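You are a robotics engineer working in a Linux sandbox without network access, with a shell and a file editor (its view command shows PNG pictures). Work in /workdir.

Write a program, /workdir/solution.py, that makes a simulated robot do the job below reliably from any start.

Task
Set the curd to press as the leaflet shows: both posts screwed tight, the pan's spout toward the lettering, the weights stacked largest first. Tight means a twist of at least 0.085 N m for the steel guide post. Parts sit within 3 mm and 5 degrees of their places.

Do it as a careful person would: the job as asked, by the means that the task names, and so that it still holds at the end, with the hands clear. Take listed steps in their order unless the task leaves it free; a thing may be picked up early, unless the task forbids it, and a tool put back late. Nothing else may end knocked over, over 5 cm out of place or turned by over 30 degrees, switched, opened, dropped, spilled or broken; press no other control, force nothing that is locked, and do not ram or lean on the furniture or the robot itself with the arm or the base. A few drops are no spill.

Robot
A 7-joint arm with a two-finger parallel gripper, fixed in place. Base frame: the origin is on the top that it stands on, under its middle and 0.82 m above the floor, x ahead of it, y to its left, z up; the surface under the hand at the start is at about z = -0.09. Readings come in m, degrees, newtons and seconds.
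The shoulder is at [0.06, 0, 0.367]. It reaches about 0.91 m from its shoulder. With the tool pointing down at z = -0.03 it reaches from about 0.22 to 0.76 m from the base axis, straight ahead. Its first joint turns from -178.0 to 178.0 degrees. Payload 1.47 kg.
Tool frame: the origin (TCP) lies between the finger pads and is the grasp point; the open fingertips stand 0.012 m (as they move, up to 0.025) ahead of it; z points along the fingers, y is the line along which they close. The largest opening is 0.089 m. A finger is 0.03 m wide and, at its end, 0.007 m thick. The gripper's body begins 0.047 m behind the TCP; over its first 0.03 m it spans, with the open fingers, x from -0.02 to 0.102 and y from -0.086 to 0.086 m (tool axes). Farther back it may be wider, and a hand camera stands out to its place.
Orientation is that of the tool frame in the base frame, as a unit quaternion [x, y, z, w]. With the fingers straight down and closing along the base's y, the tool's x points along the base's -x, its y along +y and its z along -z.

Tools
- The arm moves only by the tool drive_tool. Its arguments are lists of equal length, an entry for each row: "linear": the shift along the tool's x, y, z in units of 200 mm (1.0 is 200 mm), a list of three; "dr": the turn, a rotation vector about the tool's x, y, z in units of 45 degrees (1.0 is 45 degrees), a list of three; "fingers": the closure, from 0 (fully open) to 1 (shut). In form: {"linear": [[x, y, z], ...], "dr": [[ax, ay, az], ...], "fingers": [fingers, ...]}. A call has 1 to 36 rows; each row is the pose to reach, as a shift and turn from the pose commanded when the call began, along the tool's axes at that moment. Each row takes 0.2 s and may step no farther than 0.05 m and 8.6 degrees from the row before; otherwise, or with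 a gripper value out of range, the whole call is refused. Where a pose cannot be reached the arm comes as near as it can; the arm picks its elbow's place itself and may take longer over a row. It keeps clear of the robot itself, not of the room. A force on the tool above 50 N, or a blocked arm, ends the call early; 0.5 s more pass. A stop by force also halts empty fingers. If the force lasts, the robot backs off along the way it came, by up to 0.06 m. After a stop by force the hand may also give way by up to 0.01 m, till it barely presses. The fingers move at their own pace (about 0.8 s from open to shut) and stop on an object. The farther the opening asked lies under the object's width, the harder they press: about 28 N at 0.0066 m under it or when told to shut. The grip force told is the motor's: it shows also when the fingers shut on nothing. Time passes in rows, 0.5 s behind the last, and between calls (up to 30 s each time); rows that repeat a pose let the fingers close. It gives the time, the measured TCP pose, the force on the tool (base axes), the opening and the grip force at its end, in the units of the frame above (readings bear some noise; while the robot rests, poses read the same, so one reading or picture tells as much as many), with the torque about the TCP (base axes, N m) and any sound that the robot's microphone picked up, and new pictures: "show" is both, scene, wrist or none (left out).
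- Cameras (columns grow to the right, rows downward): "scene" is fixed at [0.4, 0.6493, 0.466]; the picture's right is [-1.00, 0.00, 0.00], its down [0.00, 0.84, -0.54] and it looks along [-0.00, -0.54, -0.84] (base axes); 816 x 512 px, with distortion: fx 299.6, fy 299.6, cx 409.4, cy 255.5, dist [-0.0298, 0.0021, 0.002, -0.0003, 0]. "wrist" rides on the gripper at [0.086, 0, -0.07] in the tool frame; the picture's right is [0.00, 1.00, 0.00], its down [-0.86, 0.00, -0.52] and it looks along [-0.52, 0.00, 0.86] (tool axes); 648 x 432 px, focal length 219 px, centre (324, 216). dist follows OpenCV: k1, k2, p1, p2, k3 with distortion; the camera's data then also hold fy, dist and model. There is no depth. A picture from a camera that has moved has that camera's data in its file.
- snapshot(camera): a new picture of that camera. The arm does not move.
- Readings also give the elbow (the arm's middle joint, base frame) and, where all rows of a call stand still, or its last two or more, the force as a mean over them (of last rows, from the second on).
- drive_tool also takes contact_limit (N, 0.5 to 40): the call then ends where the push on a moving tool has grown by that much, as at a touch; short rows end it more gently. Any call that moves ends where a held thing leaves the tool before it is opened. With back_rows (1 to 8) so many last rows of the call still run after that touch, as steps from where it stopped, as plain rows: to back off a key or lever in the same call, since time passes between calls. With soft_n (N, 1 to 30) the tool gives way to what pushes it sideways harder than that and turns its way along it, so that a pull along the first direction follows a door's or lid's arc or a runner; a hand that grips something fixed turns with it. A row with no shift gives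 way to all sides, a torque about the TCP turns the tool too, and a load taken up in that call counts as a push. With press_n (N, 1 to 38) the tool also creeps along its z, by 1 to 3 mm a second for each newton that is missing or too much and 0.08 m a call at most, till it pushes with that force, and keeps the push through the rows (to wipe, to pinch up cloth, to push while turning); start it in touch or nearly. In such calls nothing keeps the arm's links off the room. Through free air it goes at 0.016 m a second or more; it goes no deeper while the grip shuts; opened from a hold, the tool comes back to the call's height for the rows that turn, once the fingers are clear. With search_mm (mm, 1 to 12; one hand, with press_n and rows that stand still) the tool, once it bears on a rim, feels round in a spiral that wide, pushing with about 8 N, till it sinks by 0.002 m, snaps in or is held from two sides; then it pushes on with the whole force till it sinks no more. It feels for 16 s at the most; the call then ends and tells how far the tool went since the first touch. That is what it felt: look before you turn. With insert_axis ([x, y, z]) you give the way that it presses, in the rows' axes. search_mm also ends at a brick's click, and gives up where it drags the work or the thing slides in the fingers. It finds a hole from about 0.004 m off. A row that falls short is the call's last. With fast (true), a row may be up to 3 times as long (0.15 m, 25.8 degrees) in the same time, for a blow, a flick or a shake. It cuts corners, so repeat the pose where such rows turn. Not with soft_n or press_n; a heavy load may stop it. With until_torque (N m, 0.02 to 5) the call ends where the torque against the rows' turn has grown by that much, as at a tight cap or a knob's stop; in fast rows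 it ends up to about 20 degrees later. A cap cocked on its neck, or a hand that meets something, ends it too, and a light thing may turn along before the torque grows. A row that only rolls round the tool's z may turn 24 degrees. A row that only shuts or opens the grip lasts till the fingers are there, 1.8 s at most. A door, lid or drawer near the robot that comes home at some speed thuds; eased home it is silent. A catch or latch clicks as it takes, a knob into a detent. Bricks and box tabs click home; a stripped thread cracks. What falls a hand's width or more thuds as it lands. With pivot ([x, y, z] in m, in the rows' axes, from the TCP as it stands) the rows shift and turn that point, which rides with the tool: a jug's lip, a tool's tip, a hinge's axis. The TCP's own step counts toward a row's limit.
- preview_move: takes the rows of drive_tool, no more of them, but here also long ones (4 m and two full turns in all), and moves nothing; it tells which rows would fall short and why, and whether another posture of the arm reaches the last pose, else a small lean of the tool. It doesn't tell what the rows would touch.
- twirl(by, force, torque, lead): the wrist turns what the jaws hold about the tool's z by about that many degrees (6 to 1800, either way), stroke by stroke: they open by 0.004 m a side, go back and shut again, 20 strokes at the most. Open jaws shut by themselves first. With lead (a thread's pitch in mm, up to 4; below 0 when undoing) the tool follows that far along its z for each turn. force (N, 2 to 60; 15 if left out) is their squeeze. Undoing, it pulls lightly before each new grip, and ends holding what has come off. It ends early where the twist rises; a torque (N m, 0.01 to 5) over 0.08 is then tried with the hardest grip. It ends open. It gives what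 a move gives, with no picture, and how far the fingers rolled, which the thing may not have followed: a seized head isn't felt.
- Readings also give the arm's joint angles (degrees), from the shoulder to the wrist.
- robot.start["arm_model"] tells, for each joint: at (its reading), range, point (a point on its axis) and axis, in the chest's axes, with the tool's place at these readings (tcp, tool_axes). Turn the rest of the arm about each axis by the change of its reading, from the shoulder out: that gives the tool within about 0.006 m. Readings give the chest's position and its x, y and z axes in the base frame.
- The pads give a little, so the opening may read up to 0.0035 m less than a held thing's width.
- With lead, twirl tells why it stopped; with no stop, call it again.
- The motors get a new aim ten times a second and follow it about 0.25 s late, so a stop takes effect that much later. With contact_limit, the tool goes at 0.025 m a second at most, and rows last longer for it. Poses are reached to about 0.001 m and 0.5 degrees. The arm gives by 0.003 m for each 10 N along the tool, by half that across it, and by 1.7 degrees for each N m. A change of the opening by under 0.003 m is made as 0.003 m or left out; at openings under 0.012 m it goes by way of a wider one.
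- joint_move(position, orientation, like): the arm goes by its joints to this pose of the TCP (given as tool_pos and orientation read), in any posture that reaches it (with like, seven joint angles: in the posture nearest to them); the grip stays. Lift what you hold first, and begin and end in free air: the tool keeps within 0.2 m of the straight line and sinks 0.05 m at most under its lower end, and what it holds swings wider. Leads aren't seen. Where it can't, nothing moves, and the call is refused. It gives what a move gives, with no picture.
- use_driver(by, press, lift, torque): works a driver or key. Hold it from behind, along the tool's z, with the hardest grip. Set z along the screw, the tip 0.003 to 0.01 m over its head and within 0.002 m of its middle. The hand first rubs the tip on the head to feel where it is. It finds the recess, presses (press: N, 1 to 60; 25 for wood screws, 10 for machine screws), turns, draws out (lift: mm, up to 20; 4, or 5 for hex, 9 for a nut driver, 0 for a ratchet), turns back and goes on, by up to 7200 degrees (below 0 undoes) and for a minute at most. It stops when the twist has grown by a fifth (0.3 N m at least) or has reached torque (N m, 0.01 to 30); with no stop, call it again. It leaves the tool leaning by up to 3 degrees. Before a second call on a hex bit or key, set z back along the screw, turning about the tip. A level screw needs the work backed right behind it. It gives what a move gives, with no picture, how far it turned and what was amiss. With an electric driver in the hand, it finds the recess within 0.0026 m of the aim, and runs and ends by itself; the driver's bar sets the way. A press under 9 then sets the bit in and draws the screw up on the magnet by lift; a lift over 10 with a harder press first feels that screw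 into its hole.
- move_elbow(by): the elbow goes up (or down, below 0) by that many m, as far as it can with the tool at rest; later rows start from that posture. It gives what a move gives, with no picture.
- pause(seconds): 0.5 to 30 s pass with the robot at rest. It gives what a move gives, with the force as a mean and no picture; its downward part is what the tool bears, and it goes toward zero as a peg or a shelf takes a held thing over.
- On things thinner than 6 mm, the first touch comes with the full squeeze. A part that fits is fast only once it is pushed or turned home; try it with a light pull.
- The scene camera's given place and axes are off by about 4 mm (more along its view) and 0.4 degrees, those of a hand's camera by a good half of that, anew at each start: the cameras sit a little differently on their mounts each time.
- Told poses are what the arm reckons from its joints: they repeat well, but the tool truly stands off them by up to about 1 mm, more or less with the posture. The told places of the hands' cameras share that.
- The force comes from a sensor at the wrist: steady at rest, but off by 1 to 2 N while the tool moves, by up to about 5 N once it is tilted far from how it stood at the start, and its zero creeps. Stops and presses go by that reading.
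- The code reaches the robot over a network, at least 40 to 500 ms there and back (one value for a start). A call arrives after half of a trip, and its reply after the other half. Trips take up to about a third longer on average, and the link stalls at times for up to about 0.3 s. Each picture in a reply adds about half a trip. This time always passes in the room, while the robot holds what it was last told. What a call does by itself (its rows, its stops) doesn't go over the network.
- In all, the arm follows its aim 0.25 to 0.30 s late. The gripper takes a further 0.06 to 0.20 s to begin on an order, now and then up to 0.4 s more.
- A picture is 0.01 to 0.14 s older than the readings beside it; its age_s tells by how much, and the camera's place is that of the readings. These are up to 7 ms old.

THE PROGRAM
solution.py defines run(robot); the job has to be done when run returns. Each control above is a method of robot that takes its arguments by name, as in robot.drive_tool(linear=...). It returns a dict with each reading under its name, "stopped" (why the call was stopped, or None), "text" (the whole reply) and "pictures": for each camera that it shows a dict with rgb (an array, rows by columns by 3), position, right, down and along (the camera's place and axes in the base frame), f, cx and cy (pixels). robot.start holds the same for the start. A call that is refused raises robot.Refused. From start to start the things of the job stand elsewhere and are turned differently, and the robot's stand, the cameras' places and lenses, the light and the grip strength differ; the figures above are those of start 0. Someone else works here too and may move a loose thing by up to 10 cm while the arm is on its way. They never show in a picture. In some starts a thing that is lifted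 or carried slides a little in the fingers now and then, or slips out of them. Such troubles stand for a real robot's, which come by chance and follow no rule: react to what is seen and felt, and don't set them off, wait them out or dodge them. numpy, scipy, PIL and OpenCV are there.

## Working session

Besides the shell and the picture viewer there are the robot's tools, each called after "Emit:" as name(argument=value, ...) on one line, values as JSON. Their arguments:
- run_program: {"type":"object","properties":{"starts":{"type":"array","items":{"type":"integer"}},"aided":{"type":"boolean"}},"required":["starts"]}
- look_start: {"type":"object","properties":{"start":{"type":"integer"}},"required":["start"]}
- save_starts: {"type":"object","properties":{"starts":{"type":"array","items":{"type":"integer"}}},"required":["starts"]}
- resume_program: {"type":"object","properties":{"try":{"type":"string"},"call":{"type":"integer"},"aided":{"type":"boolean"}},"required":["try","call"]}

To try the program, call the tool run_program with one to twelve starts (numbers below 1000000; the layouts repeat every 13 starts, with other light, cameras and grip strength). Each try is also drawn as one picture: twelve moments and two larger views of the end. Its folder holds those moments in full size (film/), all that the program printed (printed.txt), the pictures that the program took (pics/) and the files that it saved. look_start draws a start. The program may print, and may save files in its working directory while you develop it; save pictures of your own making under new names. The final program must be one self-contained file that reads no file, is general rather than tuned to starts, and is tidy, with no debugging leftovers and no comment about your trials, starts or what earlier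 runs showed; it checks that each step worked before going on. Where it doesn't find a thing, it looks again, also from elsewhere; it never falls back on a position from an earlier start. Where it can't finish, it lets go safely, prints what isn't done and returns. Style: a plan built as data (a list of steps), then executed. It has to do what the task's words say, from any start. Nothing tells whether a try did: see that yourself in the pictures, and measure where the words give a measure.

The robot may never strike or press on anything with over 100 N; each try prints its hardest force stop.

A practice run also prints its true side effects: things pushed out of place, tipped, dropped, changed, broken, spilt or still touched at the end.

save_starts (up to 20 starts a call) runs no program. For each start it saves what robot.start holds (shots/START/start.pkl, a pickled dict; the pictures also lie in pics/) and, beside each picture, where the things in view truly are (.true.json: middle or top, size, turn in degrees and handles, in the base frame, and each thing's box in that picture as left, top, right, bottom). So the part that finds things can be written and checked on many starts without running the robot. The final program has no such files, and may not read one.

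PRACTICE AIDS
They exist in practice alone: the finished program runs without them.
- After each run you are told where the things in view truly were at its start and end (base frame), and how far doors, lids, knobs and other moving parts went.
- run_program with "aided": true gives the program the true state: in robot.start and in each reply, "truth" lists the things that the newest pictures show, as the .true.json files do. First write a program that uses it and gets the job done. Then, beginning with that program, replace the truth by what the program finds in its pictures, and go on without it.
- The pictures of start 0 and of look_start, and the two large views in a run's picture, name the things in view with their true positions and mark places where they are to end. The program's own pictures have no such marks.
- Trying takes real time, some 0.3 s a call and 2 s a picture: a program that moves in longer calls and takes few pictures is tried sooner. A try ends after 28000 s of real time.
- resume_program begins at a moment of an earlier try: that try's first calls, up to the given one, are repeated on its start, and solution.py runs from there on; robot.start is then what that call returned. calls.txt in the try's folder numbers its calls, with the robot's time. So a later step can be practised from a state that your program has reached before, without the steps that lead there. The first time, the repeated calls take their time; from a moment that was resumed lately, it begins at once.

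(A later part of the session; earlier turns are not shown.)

```bash
cd /workdir && ls && wc -l src/* && cat build.sh && cat src/10_geometry.py src/20_shapes.py
```

```text
build.sh
dev
pics
py.sh
runs
shots
solution.py
src
start0
  145 src/10_geometry.py
  161 src/20_shapes.py
   86 src/30_arm.py
  309 src/40_vision.py
  253 src/50_bench.py
  179 src/60_hand.py
  496 src/70_job.py
 1629 total
#!/bin/bash
cd /workdir; cat src/[0-9][0-9]_*.py > solution.py
for f in "$@"; do cat dev/$f.py >> solution.py; done
python3 -m py_compile solution.py && rm -rf __pycache__
import re
from collections import Counter
from contextlib import suppress
from copy import copy
from dataclasses import dataclass, field

import cv2
import numpy as np
from scipy import ndimage
from scipy.spatial.transform import Rotation

MM = 0.001
DEG = np.pi / 180
UP = np.array([0.0, 0.0, 1.0])


class Trouble(Exception):
    """A step did not come off as meant."""


# ---------------------------------------------------------------- geometry

def unit(v):
    return v / np.linalg.norm(v, axis=-1, keepdims=True)


def wrap(angle):
    return (angle + np.pi) % (2 * np.pi) - np.pi


def turn(vector):
    return cv2.Rodrigues(np.asarray(vector, float))[0]


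def turn_of(matrix):
    return Rotation.from_matrix(matrix).as_rotvec()


def heading(yaw):
    return np.array([np.cos(yaw), np.sin(yaw), 0.0])


@dataclass
class Pose:
    """A frame: its origin p and its axes, the columns of R."""
    p: np.ndarray
    R: np.ndarray = field(default_factory=lambda: np.eye(3))

    def __matmul__(self, other):
        return Pose(self.place(other.p), self.R @ other.R)

    def place(self, local):
        return np.asarray(local) @ self.R.T + self.p

    def local(self, points):
        return (points - self.p) @ self.R

    def inverse(self):
        return Pose(-self.p @ self.R, self.R.T)

    def shifted(self, by):
        return Pose(self.p + by, self.R)

    def turned(self, vector, about):
        Q = turn(vector)
        return Pose(about + Q @ (self.p - about), Q @ self.R)

    @property
    def yaw(self):
        return np.arctan2(self.R[1, 0], self.R[0, 0])

    @property
    def lean(self):
        return np.arccos(min(1.0, abs(self.R[2, 2])))

    @property
    def fallen(self):
        return bool(self.lean > 45 * DEG)


def close(a, b, distance, angle):
    """Whether two poses differ by less than so many millimetres and degrees."""
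    return np.linalg.norm(a.p - b.p) < distance * MM and np.linalg.norm(turn_of(a.R.T @ b.R)) < angle * DEG


def upright(p, yaw=0.0):
    return Pose(np.array(p, float), turn(yaw * UP))


def pointing_down(yaw, tilt=0.0):
    """Tool axes with the camera toward yaw; a tilt swings the fingers that way."""
    return turn(yaw * UP) @ np.diag([1.0, -1.0, -1.0]) @ turn([0, tilt, 0])


@dataclass
class Solid:
    """A box, or a cylinder along z, about the origin of its pose."""
    pose: Pose
    half: np.ndarray
    round: bool = False

    def at(self, pose):
        return Solid(pose @ self.pose, self.half, self.round)

    def distance(self, points):
        local = self.pose.local(points)
        out = np.abs(local) - self.half
        if self.round:
            out[..., 0] = np.hypot(local[..., 0], local[..., 1]) - self.half[0]
            out = out[..., ::2]
        return np.linalg.norm(np.maximum(out, 0), axis=-1) + np.minimum(out.max(-1), 0)

    def hides(self, points, eye, slack=0.4 * MM):
        """Which points lie behind the solid as seen from eye."""
        a, half = self.pose.local(points), self.half - slack
        d = self.pose.local(eye) - a + 1e-12
        ends = np.stack([(-half - a) / d, (half - a) / d])
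        enter, leave = ends.min(0), ends.max(0)
        if self.round:
            dd, ad = (d[:, :2] ** 2).sum(1), (a[:, :2] * d[:, :2]).sum(1)
            root = np.sqrt(np.maximum(ad ** 2 - dd * ((a[:, :2] ** 2).sum(1) - half[0] ** 2), 0))
            enter[:, 0], leave[:, 0] = (-ad - root) / dd, (-ad + root) / dd
        return np.maximum(enter.max(1), 0) < np.minimum(leave.min(1), 1)

    def skin(self, pitch):
        """Points over the surface, about pitch apart."""
        spans = [np.linspace(-h, h, 2 + int(2 * h / pitch)) for h in self.half]
        if self.round:
            ring = np.linspace(0, 2 * np.pi, 8 + int(6 * self.half[0] / pitch), endpoint=False)
            grid = np.array([self.half[0] * heading(a) + z * UP for a in ring for z in spans[2]])
        else:
            grid = np.stack(np.meshgrid(*spans), -1).reshape(-1, 3)
            grid = grid[np.isclose(np.abs(grid), self.half).any(1)]
        return self.pose.place(grid)


def block(x, y, z):
    """A box from three spans in millimetres."""
    spans = np.sort(np.array([x, y, z], float)) * MM
    return Solid(Pose(spans.mean(1)), np.ptp(spans, axis=1) / 2)


def rod(radius, z, x=0, y=0):
    """An upright cylinder, in millimetres."""
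    return Solid(Pose(np.array([x, y, np.mean(z)]) * MM), np.array([radius, radius, np.ptp(z) / 2]) * MM, True)


# ---------------------------------------------------------------- what the things look like

# Colours as log ratios (red to green, blue to green, green), less those of the table top.
WOOD = (0.0, 0.0, 0.0)
SLATE = (-0.23, 0.36, -0.39)
BLUE = (-0.5, 0.61, -0.23)
CREAM = (-0.15, 0.28, 0.22)
WALNUT = (0.1, 0.08, -0.53)
IRON = (-0.16, 0.31, -0.62)
STEEL = (-0.17, 0.34, 0.15)
PINE = (-0.05, 0.05, 0.08)
PAPER = (-0.14, 0.27, -0.04)


@dataclass(eq=False)
class Shape:
    """Solids that block sight and motion, edges (point, direction) and spots (point, colour)."""
    solids: list
    edges: np.ndarray
    spots: np.ndarray
    symmetry: float = 0.0

    def at(self, pose):
        return Shape([s.at(pose) for s in self.solids],
                     np.c_[pose.place(self.edges[:, :3]), self.edges[:, 3:] @ pose.R.T],
                     np.c_[pose.place(self.spots[:, :3]), self.spots[:, 3:]], self.symmetry)

    def __add__(self, other):
        return Shape(self.solids + other.solids, np.vstack([self.edges, other.edges]),
                     np.vstack([self.spots, other.spots]), self.symmetry)

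    def squeezed(self, share):
        """Narrowed along y, as a soft thing is by the fingers."""
        edges = self.edges * (1, share, 1, 1, share, 1)
        return Shape(self.solids, np.c_[edges[:, :3], unit(edges[:, 3:])], self.spots, self.symmetry)

    def flank(self):
        """Spots along the top of its first solid, for when it lies on its side."""
        body = self.solids[0]
        spine = body.pose.place(np.linspace(-0.8, 0.8, 9)[:, None] * body.half * np.eye(3)[2 * body.round]) + 0.1 * UP
        for _ in range(4):
            spine -= body.distance(spine)[:, None] * UP
        return np.c_[spine, np.tile(self.spots[0, 3:], (len(spine), 1))]

    def from_above(self):
        """What shows of it from high above while it lies on its side."""
        eye = self.middle + UP
        edges = self.contour(eye)
        hidden = np.any([s.hides(edges[:, :3], eye) for s in self.solids], axis=0)
        return Shape(self.solids, edges[~hidden], self.flank(), 2 * np.pi)

    @property
    def radius(self):
        return np.hypot(*self.edges[:, :2].T).max()

    @property
    def middle(self):
        return (self.edges[:, :3].min(0) + self.edges[:, :3].max(0)) / 2

    def like(self, pose, other):
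        """Of the poses in which it looks as at pose, the one nearest to other."""
        yaw = (pose.inverse() @ other).yaw
        return pose @ upright(np.zeros(3), round(yaw / self.symmetry) * self.symmetry if self.symmetry else yaw)

    def contour(self, eye):
        """The edges, and the outlines of the round solids as seen from eye."""
        rows = [self.edges]
        for s in self.solids:
            x, y, _ = s.pose.local(eye)
            if s.round and s.half[2] > 2 * MM and np.hypot(x, y) > 1.3 * s.half[0]:
                for side in (-1, 1):
                    rim = s.half[0] * heading(np.arctan2(y, x) + side * np.arccos(s.half[0] / np.hypot(x, y)))
                    rows.append(line(*s.pose.place([rim - s.half[2] * UP, rim + s.half[2] * UP])))
        return np.vstack(rows)


def line(a, b, pitch=3 * MM):
    count = max(1, round(np.linalg.norm(b - a) / pitch))
    share = (np.arange(count)[:, None] + 0.5) / count
    return np.c_[a + share * (b - a), np.tile(unit(b - a), (count, 1))]


def path(corners, z):
    """Edges along level corners, in millimetres."""
    corners = np.c_[corners, np.full(len(corners), z)] * MM
    return np.vstack([line(a, b) for a, b in zip(corners, corners[1:])])


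def frame(x, y, z):
    return path([(x, y), (-x, y), (-x, -y), (x, -y), (x, y)], z)


def ring(radius, z, x=0, y=0):
    angles = np.linspace(0, 2 * np.pi, max(16, round(2 * radius)), endpoint=False)
    return np.array([np.r_[(radius * heading(a) + (x, y, z)) * MM, heading(a + np.pi / 2)] for a in angles])


def patch(colour, xs, ys, z):
    return np.array([(x * MM, y * MM, z * MM, *colour) for x in xs for y in ys])


def band(colour, radius, z):
    return np.array([(*(radius * heading(a) + z * UP) * MM, *colour) for a in np.arange(0, 360, 30) * DEG])


def shape(solids, edges, spots, symmetry=0):
    """Symmetry is the turn, in degrees, after which a thing looks the same; 0 for a round one."""
    return Shape(solids, np.vstack(edges), np.vstack(spots), symmetry * DEG)


def weight_shape(radius, height):
    return shape([rod(radius - 0.15, (0.5, height - 0.2))],
                 [ring(radius - 0.4, height - 0.5), ring(7.6, height), ring(radius - 0.25, 0.9)],
                 [band(IRON, radius - 6, height)])


def pan_shape():
    def rim(a):
        return path([(8, -a), (a, -a), (a, a), (-a, a), (-a, -a), (-8, -a)], 22)
    walls = [block((-48, 48), (side * 45.3, side * 48), (0, 22)) for side in (-1, 1)]
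    walls += [block((side * 45.3, side * 48), (-48, 48), (0, 22)) for side in (-1, 1)]
    return shape(walls + [block((-48, 48), (-48, 48), (0, 4)), block((-8, 8), (-74, -48), (4, 12.5)), rod(25, (4, 10))],
                 [rim(47.8), rim(45.2), frame(47.2, 47.2, 0), frame(45.2, 45.2, 4), ring(24.8, 10),
                  path([(7.7, -48), (7.7, -73), (-7.7, -73), (-7.7, -48)], 12.5)],
                 [band(BLUE, 18, 10), patch(BLUE, (-2, 2), (-68, -63, -58), 12.6)], 360)


def leaflet_shape():
    face = Solid(Pose(np.array([0, -21.5, 132]) * MM, turn([-29 * DEG, 0, 0])), np.array([210, 1.5, 152]) * MM)
    corners = face.pose.place(np.array([(1, -1, 1), (-1, -1, 1), (-1, -1, -1), (1, -1, -1), (1, -1, 1)]) * face.half)
    props = [block((-200, 200), (y, 96), (0, 1.6 * (y + 96))) for y in (-60, -20, 20)]
    spots = [patch(PAPER, (-202, 202), [0.554 * z - 99], z) for z in range(10, 260, 30)]
    spots += [patch(WOOD, (-222, 222), [0.554 * z - 99], z) for z in range(0, 70, 10)]
    spots += [patch(PAPER, (-120, -40, 40, 120), [0.554 * z - 99], z) for z in (10, 130, 250)]
    return shape([face] + props, [line(a, b, 6 * MM) for a, b in zip(corners, corners[1:])],
                 spots + [patch(WOOD, range(-200, 201, 50), [-110], 0)], 360)


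STUDS = (-85, 85)
RACK_HOLES = (-30, 30)
BASE = shape([block((-110, 110), (-65, 65), (0, 24.4))] + [rod(3.9, (27, 38), x) for x in STUDS],
             [frame(109.8, 64.9, 24.4), frame(109.8, 64.9, 0), frame(49, 49, 24.4)]
             + [ring(11, 27, x) for x in STUDS] + [ring(3, 39, x) for x in STUDS],
             [patch(SLATE, (-100, -62, 62, 100), (-54, -27, 27, 54), 24.4)], 180)
POST = shape([rod(8, (0, 157))], [ring(5.6, 160), ring(8, 0)], [band(STEEL, 2.5, 160)])
END_FOR_END = Pose(0.16 * UP, turn([np.pi, 0, 0]))
RACK = shape([block((-55, 55), (-32, 32), (0, 36))], [frame(55, 32, 35.7), frame(55, 32, 0)],
             [patch(PINE, (-45, -15, 15, 45), (-22, 22), 36)], 180)
PAN = pan_shape()
CURD = shape([rod(25.6, (8, 36)), rod(22.5, (0, 40))], [ring(23.7, 40), ring(25.3, 1.7)], [band(CREAM, 16, 40)])
HOOP = shape([rod(30.5, (0, 70))], [ring(30.5, 70), ring(28, 70), ring(30.5, 0.5)], [band(CREAM, 29.2, 70)])
FOLLOWER = shape([rod(26.2, (0.6, 11.6)), rod(13, (11.6, 55.6))],
                 [ring(26.1, 11.4), ring(26.2, 0.9), ring(12.6, 55.4), ring(12.9, 12.9)], [band(WOOD, 8, 56)])
BAR = shape([block((-106, 106), (-22, 22), (0, 15.8)), rod(6, (15.8, 98))],
            [frame(105.8, 21.8, 15.8), frame(105.8, 21.8, 0.4), ring(3.6, 100)] + [ring(8.8, 15.8, x) for x in STUDS],
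            [patch(WALNUT, (-101, -65, -35, 35, 65, 101), (-14, 14), 15.8)], 180)
LARGE, MEDIUM, SMALL = weight_shape(29, 28), weight_shape(25, 23), weight_shape(21, 22)
COASTER = shape([rod(44, (0, 6))], [ring(44, 6)], [band(CREAM, 32, 6)])
LEAFLET = leaflet_shape()
```

```bash
cd /workdir && cat src/30_arm.py src/40_vision.py
```

```text
# ---------------------------------------------------------------- the robot's body

OPEN = 0.0889
CAMERA, SIGHT = np.array([0.086, 0.0, -0.07]), np.array([-0.516, 0.0, 0.857])
STAND = [block((-140, 140), (-220, 220), (0, 100)), rod(65, (100, 400), x=60)]


def fingertip(width):
    """How far the fingertips stand ahead of the TCP at this opening."""
    return np.sqrt(0.055 ** 2 - (width / 2 - 0.009) ** 2) - 0.030


def finger_solids(width):
    gap, tip = width / 2 / MM, fingertip(width) / MM
    return [solid for side in (-1, 1) for solid in (
        block((-15, 15), (side * gap, side * (gap + 8)), (tip - 22, tip)),
        block((-16, 16), (side * gap, side * (gap + 16)), (tip - 42, tip - 22)),
        block((-17, 17), (side * (gap + 4), side * (gap + 34)), (tip - 58, tip - 42)),
        block((-19, 19), (side * 20, side * max(gap + 42, 66)), (-95, tip - 58)))]


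HAND_BODY = [block((-21, 21), (-50, 50), (-70, -47)), block((-30, 30), (-50, 50), (-100, -70)),
             block((-38, 38), (-50, 50), (-170, -100)), block((72, 110), (-16, 16), (-100, -58)),
             block((35, 75), (-8, 8), (-135, -90)), block((-62, -30), (-20, 20), (-130, -88))]


class Arm:
    """Kinematics of the arm, with the elbow kept on top."""

    def __init__(self, start):
        model = start["arm_model"]
        chest = Pose(np.array(start["chest position"]), np.array(start["chest axes"]).T)
        self.zero, self.range = np.radians(model["at"]), np.radians(model["range"])
        self.points = chest.place(model["point"])
        self.axes = unit(np.array(model["axis"])) @ chest.R.T
        tool_axes = Rotation.from_matrix(np.array(model["tool_axes"]).T).as_matrix()
        self.tool = chest @ Pose(np.array(model["tcp"]), tool_axes)
        self.shoulder = self.points[0]

    def polar(self, p):
        """Bearing and distance of a place, seen from above the shoulder."""
        x, y = (p - self.shoulder)[:2]
        return np.arctan2(y, x), np.hypot(x, y)

    def at_polar(self, bearing, distance, z):
        return np.r_[self.shoulder[:2], z] + distance * heading(bearing)

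    def forward(self, q):
        R, t = np.eye(3), np.zeros(3)
        points, axes = np.empty((7, 3)), np.empty((7, 3))
        for i in range(7):
            points[i], axes[i] = R @ self.points[i] + t, R @ self.axes[i]
            R = R @ turn(self.axes[i] * (q[i] - self.zero[i]))
            t = points[i] - R @ self.points[i]
        return Pose(t, R) @ self.tool, points, axes

    def posture(self, pose):
        """Joint angles for a tool pose, with arm and forearm rolled least; None where it is out of easy reach."""
        bearing, distance = self.polar(pose.p)
        q = np.array([bearing, 2.2 * distance - 0.4, 0, 3.5 - 3.2 * distance, 0, 0.6, 0])
        q[6] = wrap(self.forward(q)[0].yaw - pose.yaw)
        rolls, ease = np.array([0, 0, 1, 0, 1, 0, 0]), np.array([10, 10, 1, 10, 1, 10, 10])
        for _ in range(30):
            tool, points, axes = self.forward(q)
            error = np.r_[pose.p - tool.p, 0.3 * cv2.Rodrigues(pose.R @ tool.R.T)[0].ravel()]
            J = np.vstack([np.cross(axes, tool.p - points).T, 0.3 * axes.T])
            back = -0.7 * rolls * q
            step = back + ease * (J.T @ np.linalg.solve((J * ease) @ J.T + 1e-5 * np.eye(6), error - J @ back))
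            if np.linalg.norm(error) < 0.3 * MM and np.abs(step).max() < DEG:
                q[6] = wrap(q[6])
                inside = np.all(np.abs(q - self.range.mean(1)) < np.ptp(self.range, axis=1) / 2 - 4 * DEG)
                return q if inside and q[3] > 33 * DEG and np.abs(rolls * q).max() < 75 * DEG else None
            q += step * min(1, 0.4 / np.abs(step).max())
            q[3] = max(q[3], 28 * DEG)
        return None

    def links(self, q):
        """Centres and radii of balls that cover the upper arm, the forearm and the wrist."""
        tool, points, axes = self.forward(q)
        chain = [points[1], points[2], points[3], points[4] - 0.26 * axes[4], points[4],
                 points[6] - 0.09 * axes[6], points[6]]
        share = np.linspace(0, 1, 6)[:, None]
        balls = np.vstack([a + share * (b - a) for a, b in zip(chain, chain[1:])])
        return balls, np.repeat([0.06, 0.06, 0.055, 0.055, 0.052, 0.045], len(share))


# ---------------------------------------------------------------- seeing

def camera_axes(picture):
    return Rotation.from_matrix(np.array([picture["right"], picture["down"], picture["along"]]).T).as_matrix()


def tint(rgb):
    logs = np.log(rgb + 4)
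    return np.stack([logs[..., 0] - logs[..., 1], logs[..., 2] - logs[..., 1], logs[..., 1]], -1)


def likeness(tints, colour):
    """From 1 for the same colour to 0 for quite another."""
    return 1 / (1 + ((tints - np.float32(colour)) ** 2) @ np.float32([0.11 ** -2, 0.14 ** -2, 0.55 ** -2]))


class Grid:
    """The cells of a level square; columns run along x, rows along y."""

    def __init__(self, centre, half, cell):
        self.cell, self.size = cell, 2 * int(half / cell) + 1
        self.corner = centre[:2] - cell * (self.size // 2)

    def place(self, row, column, z):
        return np.r_[self.corner + self.cell * np.array([column, row]), z]

    def pixels(self, points):
        return (points[..., :2] - self.corner) / self.cell


def sample(image, pixels, how=cv2.INTER_LINEAR):
    if not len(pixels):
        return np.zeros(pixels.shape[:-1] + image.shape[2:], image.dtype)
    grid = pixels.reshape(len(pixels), -1, 2).astype(np.float32)
    return cv2.remap(image, grid, None, how).reshape(pixels.shape[:-1] + image.shape[2:])


class View:
    """A picture from the hand's camera, with the hand itself masked out."""

    def __init__(self, picture, tool, width, mount):
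        self.image = cv2.GaussianBlur(picture["rgb"].astype(np.float32), (0, 0), 0.6)
        self.told = Pose(tool.p, camera_axes(picture))
        self.focal, self.centre = picture["f"], np.array([picture["cx"], picture["cy"]]) - 0.5
        self.tool, self.mount = tool, mount
        self.free = np.ones(self.image.shape[:2], np.uint8)
        for solid in finger_solids(width) + HAND_BODY[:1]:
            self.paint(self.free, solid.at(tool), 1.5 * MM, 0)
        self.free[:3] = self.free[-3:] = self.free[:, :3] = self.free[:, -3:] = 0

    @property
    def camera(self):
        return self.told @ self.mount

    def project(self, points):
        local = self.camera.local(points)
        return self.focal * local[..., :2] / np.maximum(local[..., 2:], 0.005) + self.centre

    def paint(self, mask, solid, margin, value):
        outline = self.project(Solid(solid.pose, solid.half + margin, solid.round).skin(0.03))
        cv2.fillConvexPoly(mask, cv2.convexHull(outline.astype(np.int32)), value)

    def without(self, solids):
        """The same view with these solids masked out."""
        view = copy(self)
        view.free = self.free.copy()
        for solid in solids:
            self.paint(view.free, solid, 6 * MM, 0)
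        return view

    def shows(self, points, solids=()):
        seen = sample(self.free, self.project(points), cv2.INTER_NEAREST) > 0
        for solid in solids:
            seen &= ~solid.hides(points, self.camera.p)
        return seen

    def flatten(self, image, grid, z):
        """The image laid on the grid at height z, and how well each cell is seen."""
        camera = self.camera
        plane = np.c_[np.eye(3, 2) * grid.cell, grid.place(0, 0, z) - camera.p]
        warp = np.array([[self.focal, 0, self.centre[0]], [0, self.focal, self.centre[1]], [0, 0, 1]]) @ camera.R.T @ plane
        flat, free = (cv2.warpPerspective(layer, warp, (grid.size, grid.size), flags=how | cv2.WARP_INVERSE_MAP)
                      for layer, how in ((image, cv2.INTER_LINEAR), (self.free, cv2.INTER_NEAREST)))
        x, y = np.float32(plane[:2, 2:] + grid.cell * np.arange(grid.size))
        ahead = np.float32(camera.R[:, 2])
        free = cv2.erode(free, None) * (ahead[0] * x + ahead[1] * y[:, None] + ahead[2] * np.float32(plane[2, 2]) > 0)
        return flat, free * np.float32(0.1) / (x ** 2 + y[:, None] ** 2 + np.float32(plane[2, 2] ** 2))

    def edges_of(self, form, others=()):
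        """The edges of a placed shape that this picture should show."""
        edges = form.contour(self.camera.p)
        return edges[self.shows(edges[:, :3], form.solids + list(others))]

    def crossings(self, edges):
        pixels = self.project(edges[:, :3])
        along = unit(self.project(edges[:, :3] + 0.1 * MM * edges[:, 3:]) - pixels + 1e-9)
        return pixels, along, along[:, ::-1] * (1, -1)

    def match(self, edges, reach):
        """For model edges: the pixel offset to the picture's edge, its strength and its gradient in space."""
        pixels, along, across = self.crossings(edges)
        steps = np.arange(-reach - 1, reach + 1.01, 0.5)
        spots = pixels[:, None] + steps[:, None] * across[:, None]
        profile = sum(sample(self.image, spots + k * along[:, None]) for k in (-1, 0, 1)) / 3
        slope = np.linalg.norm(profile[:, 2:] - profile[:, :-2], axis=-1)
        before, peak, after = slope[:, :-2], slope[:, 1:-1], slope[:, 2:]
        merit = np.sqrt(peak) * ((peak >= before) & (peak > after)) / (1 + (steps[2:-2] / reach) ** 2)
        best = np.arange(len(edges)), merit.argmax(1)
        bend = np.minimum(before[best] - 2 * peak[best] + after[best], -1e-6)
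        offset = steps[2:-2][best[1]] + 0.25 * np.clip((before[best] - after[best]) / bend, -1, 1)
        strength = np.where(merit[best] > 0, peak[best] ** 2 / (peak[best] ** 2 + 5.0 ** 2), 0)
        local = self.camera.local(edges[:, :3])
        gradient = np.c_[across, -(across * local[:, :2]).sum(1) / local[:, 2]] * self.focal / local[:, 2:]
        return offset, strength, gradient @ self.camera.R.T

    def support(self, edges):
        """For model edges: near 1 where the picture has such an edge, near 0 on average elsewhere."""
        pixels, along, across = self.crossings(edges)
        over, beside = (((sample(self.image, pixels + 0.7 * way) - sample(self.image, pixels - 0.7 * way)) ** 2).sum(-1)
                        for way in (across, along))
        return (over - beside) / (over + beside + 8.0 ** 2)


def fit(views, form, pose, spread, reaches, others=(), mount=None):
    """Move a shape onto the pictures' edges.

    Spread tells how far it may be off, along and about its own axes. A mount that is given is corrected too.
    """
    stiffness = np.r_[np.asarray(spread), [4 * MM] * 3, [0.4 * DEG] * 3] ** -2.0
    size, moved = 12 if mount else 6, np.zeros(12)
    for reach in reaches:
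        normal, pull = np.diag(stiffness), -stiffness * moved
        placed = form.at(pose)
        for view in views:
            edges, camera = view.edges_of(placed, others), view.camera
            if len(edges):
                offset, strength, gradient = view.match(edges, reach)
                weight = 0.2 * strength / (1 + (offset / (0.25 * reach + 0.15)) ** 2) ** 2
                J = np.hstack([gradient @ pose.R, np.cross(edges[:, :3] - pose.p, gradient) @ pose.R,
                               -gradient @ camera.R, -np.cross(edges[:, :3] - camera.p, gradient) @ camera.R])
                normal += J.T @ (J * weight[:, None])
                pull += J.T @ (weight * offset)
        step = np.linalg.solve(normal[:size, :size], pull[:size])
        moved[:size] += step
        pose = pose @ Pose(step[:3], turn(step[3:6]))
        if mount:
            mount.p, mount.R = mount.place(step[6:9]), mount.R @ turn(step[9:])
    return pose


def explore(views, form, pose, spread, judge, rounds, others=()):
    """Fit a shape from many starts about pose, closing in on the best. Returns the judge's mark and that pose."""
    draw, found = np.random.default_rng(0), []
    for k, count in enumerate(rounds):
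        centres = [entry[1] for entry in found[:3]] or [pose]
        for n in range(count):
            offset = spread * draw.uniform(-2, 2, 6) * (draw.random(6) < 0.55) * 0.45 ** k
            start = centres[n % len(centres)] @ Pose(offset[:3], turn(offset[3:]))
            fitted = fit(views, form, start, 0.4 * spread, (8, 5, 3, 2), others)
            found.append((judge(fitted), fitted))
        found.sort(key=mark, reverse=True)
    return found[0]


def mark(entry):
    return entry[0]


def agreement(views, form, table, others=()):
    """How well a placed shape explains the pictures: by its edges, and by its colour."""
    support, weights = [[0.0] * 10], [[1.0] * 10]
    colours, kinds = np.unique(form.spots[:, 3:], axis=0, return_inverse=True)
    alike, counts = np.zeros(len(colours)), np.ones(len(colours))
    for view in views:
        edges = view.edges_of(form, others)
        support.append(view.support(edges))
        weights.append(0.1 / ((edges[:, :3] - view.camera.p) ** 2).sum(1))
        seen = view.shows(form.spots[:, :3], form.solids + list(others))
        tints = tint(sample(view.image, view.project(form.spots[seen, :3]))) - table
        np.add.at(alike, kinds.ravel()[seen], likeness(tints, form.spots[seen, 3:]))
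        np.add.at(counts, kinds.ravel()[seen], 1)
    edges = np.average(np.concatenate(support), weights=np.concatenate(weights))
    return edges, np.prod(alike / counts) ** (1 / len(colours))


class Scan:
    """Edge directions and colours of level slices through the scene, averaged over some views."""

    def __init__(self, views, grid, level, table):
        self.views, self.grid, self.level, self.table = views, grid, level, table
        self.images = [cv2.GaussianBlur(v.image, (0, 0), 0.4 * grid.cell * v.focal / (v.camera.p[2] - level))
                       for v in views]
        self.slices = {}

    def slice(self, height, colour=None):
        """The likeness to a colour or, without one, the doubled edge angle as two layers."""
        key = round(height / (2 * MM)), colour
        if key not in self.slices:
            total, weight = 0, np.float32(0.15)
            for view, image in zip(self.views, self.images):
                flat, seen = view.flatten(image, self.grid, self.level + height)
                if colour:
                    layers = likeness(tint(flat) - self.table, colour)[None]
                else:
                    gx, gy = (cv2.Sobel(flat, -1, *way, scale=0.25) for way in ((1, 0), (0, 1)))
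                    layers = np.stack([gy * gy - gx * gx, -2 * gx * gy]) @ np.ones(3, np.float32)
                    layers /= np.hypot(*layers) + 12 ** 2
                total, weight = total + layers * seen, weight + seen
            self.slices[key] = total / weight
        return self.slices[key]

    def candidates(self, form, count):
        """The likeliest poses of a shape that stands on the table."""
        grid, size = self.grid, self.grid.size
        edges = form.edges[np.abs(form.edges[:, 5]) < 0.45]
        edges = edges[::1 + len(edges) // 100]
        pad = int(max(form.radius, np.abs(form.spots[:, :2]).max() * 1.5) / grid.cell) + 2
        padded = {}

        def layers(row, colour=None):
            whole = self.slice(row[2], colour)
            if id(whole) not in padded:
                padded[id(whole)] = np.pad(whole, ((0, 0), (pad, pad), (pad, pad)))
            i, j = pad + np.round(row[1::-1] / grid.cell).astype(int)
            return padded[id(whole)][:, i:i + size, j:j + size]

        best, best_yaw = np.zeros((2, size, size), np.float32)
        for yaw in np.linspace(0, form.symmetry, 1 + int(form.symmetry * form.radius / (2 * grid.cell)), endpoint=False):
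            turned = Shape([], edges, form.spots).at(upright(np.zeros(3), yaw))
            lines = np.zeros_like(best)
            for row in turned.edges:
                double = 2 * np.arctan2(row[4], row[3])
                for layer, share in zip(layers(row), (np.cos(double), np.sin(double))):
                    cv2.scaleAdd(layer, share / len(edges), lines, lines)
            score = lines * sum(layers(row, tuple(row[3:]))[0] for row in turned.spots) ** 2
            best_yaw[score > best] = yaw
            best = np.maximum(best, score)
        peaks = np.argwhere((best == ndimage.maximum_filter(best, 9)) & (best > 0))
        peaks = peaks[np.argsort(-best[tuple(peaks.T)])[:count]]
        return [upright(grid.place(i, j, self.level), best_yaw[i, j]) for i, j in peaks]


def find_table(views, centre, top):
    """The height below top at which the views' wood grain agrees best, and the wood's colour."""
    grid = Grid(centre, 0.55, 4 * MM)
    grains, woods = [], []
    for view in views:
        tints = tint(view.image)
        wood = (likeness(tints, (0.165, -0.33, 5.2)) > 0.35) & (view.free > 0)
        grain = cv2.GaussianBlur(tints[..., 2], (0, 0), 1.2) - cv2.GaussianBlur(tints[..., 2], (0, 0), 4)
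        grains.append(np.tanh(grain / 0.01) * ndimage.binary_erosion(wood, iterations=3))
        woods.append(tints[wood])

    def accord(z):
        flats = np.array([np.prod([flat, seen > 0], axis=0) for flat, seen in
                          (view.flatten(grain, grid, z) for view, grain in zip(views, grains))])
        return (flats.sum(0) ** 2).sum() / ((flats ** 2).sum() + 1)

    rough = max(np.arange(top - 0.45, top, 6 * MM), key=accord)
    return max(rough + np.arange(-6, 7) * MM, key=accord), np.median(np.vstack(woods), axis=0)


class Relief:
    """Whatever else stands about: the low space through which no view sees the table or a known thing."""

    def __init__(self, views, grid, level, table, known):
        self.grid, self.level, self.step = grid, level, 0.01
        masks = []
        for view in views:
            bare = (likeness(tint(view.image) - table, WOOD) > 0.45).astype(np.uint8)
            for solid in known:
                view.paint(bare, solid, 5 * MM, 1)
            masks.append(cv2.morphologyEx(bare, cv2.MORPH_CLOSE, np.ones((5, 5))))
        filled = np.zeros((18, grid.size, grid.size), bool)
        for k in range(13):
            flats = [view.flatten(mask, grid, level + k * self.step) for view, mask in zip(views, masks)]
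            through = sum(flat * seen for flat, seen in flats)
            filled[k] = through == 0
            if k == 0:
                self.ground = grid.cell * ndimage.distance_transform_edt(through > 0.7 * sum(seen for _, seen in flats))
            filled[k] &= filled[k - 1] if k else ndimage.binary_opening(filled[0])
        inside, outside = (ndimage.distance_transform_edt(part, (self.step, grid.cell, grid.cell))
                           for part in (filled, ~filled))
        self.distances = outside - inside

    def distance(self, points):
        points = np.atleast_2d(points)
        layers = (points[:, 2] - self.level) / self.step
        near = ndimage.map_coordinates(self.distances, [layers, *self.grid.pixels(points).T[::-1]], order=1, mode="nearest")
        return near + self.step * np.maximum(layers - len(self.distances), 0)

    def room(self, points):
        """How far the table is sure to reach round these points."""
        return sample(self.ground.astype(np.float32), self.grid.pixels(points))


def lettering(view, base, side):
    """How much the middle of a long side of the base is marked, compared with its ends; None if it is not in view."""
    x, z = np.meshgrid(np.arange(-90, 90.0), np.arange(6, 14.0))
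    points = base.place(np.stack([x, np.full_like(x, 65 * side), z], -1) * MM)
    seen = view.shows(points.reshape(-1, 3), [s.at(base) for s in BASE.solids]).reshape(x.shape).all(0)
    middle, ends = seen & (np.abs(x[0]) < 36), seen & (np.abs(x[0]) > 46)
    if middle.sum() < 50 or ends.sum() < 40:
        return None
    shade = tint(sample(view.image, view.project(points)))[..., 2].mean(0)
    ripple = np.abs(shade - ndimage.gaussian_filter1d(shade, 4))
    return shade[middle].mean() - np.median(shade[ends]) + 4 * (np.median(ripple[middle]) - np.median(ripple[ends]))
```

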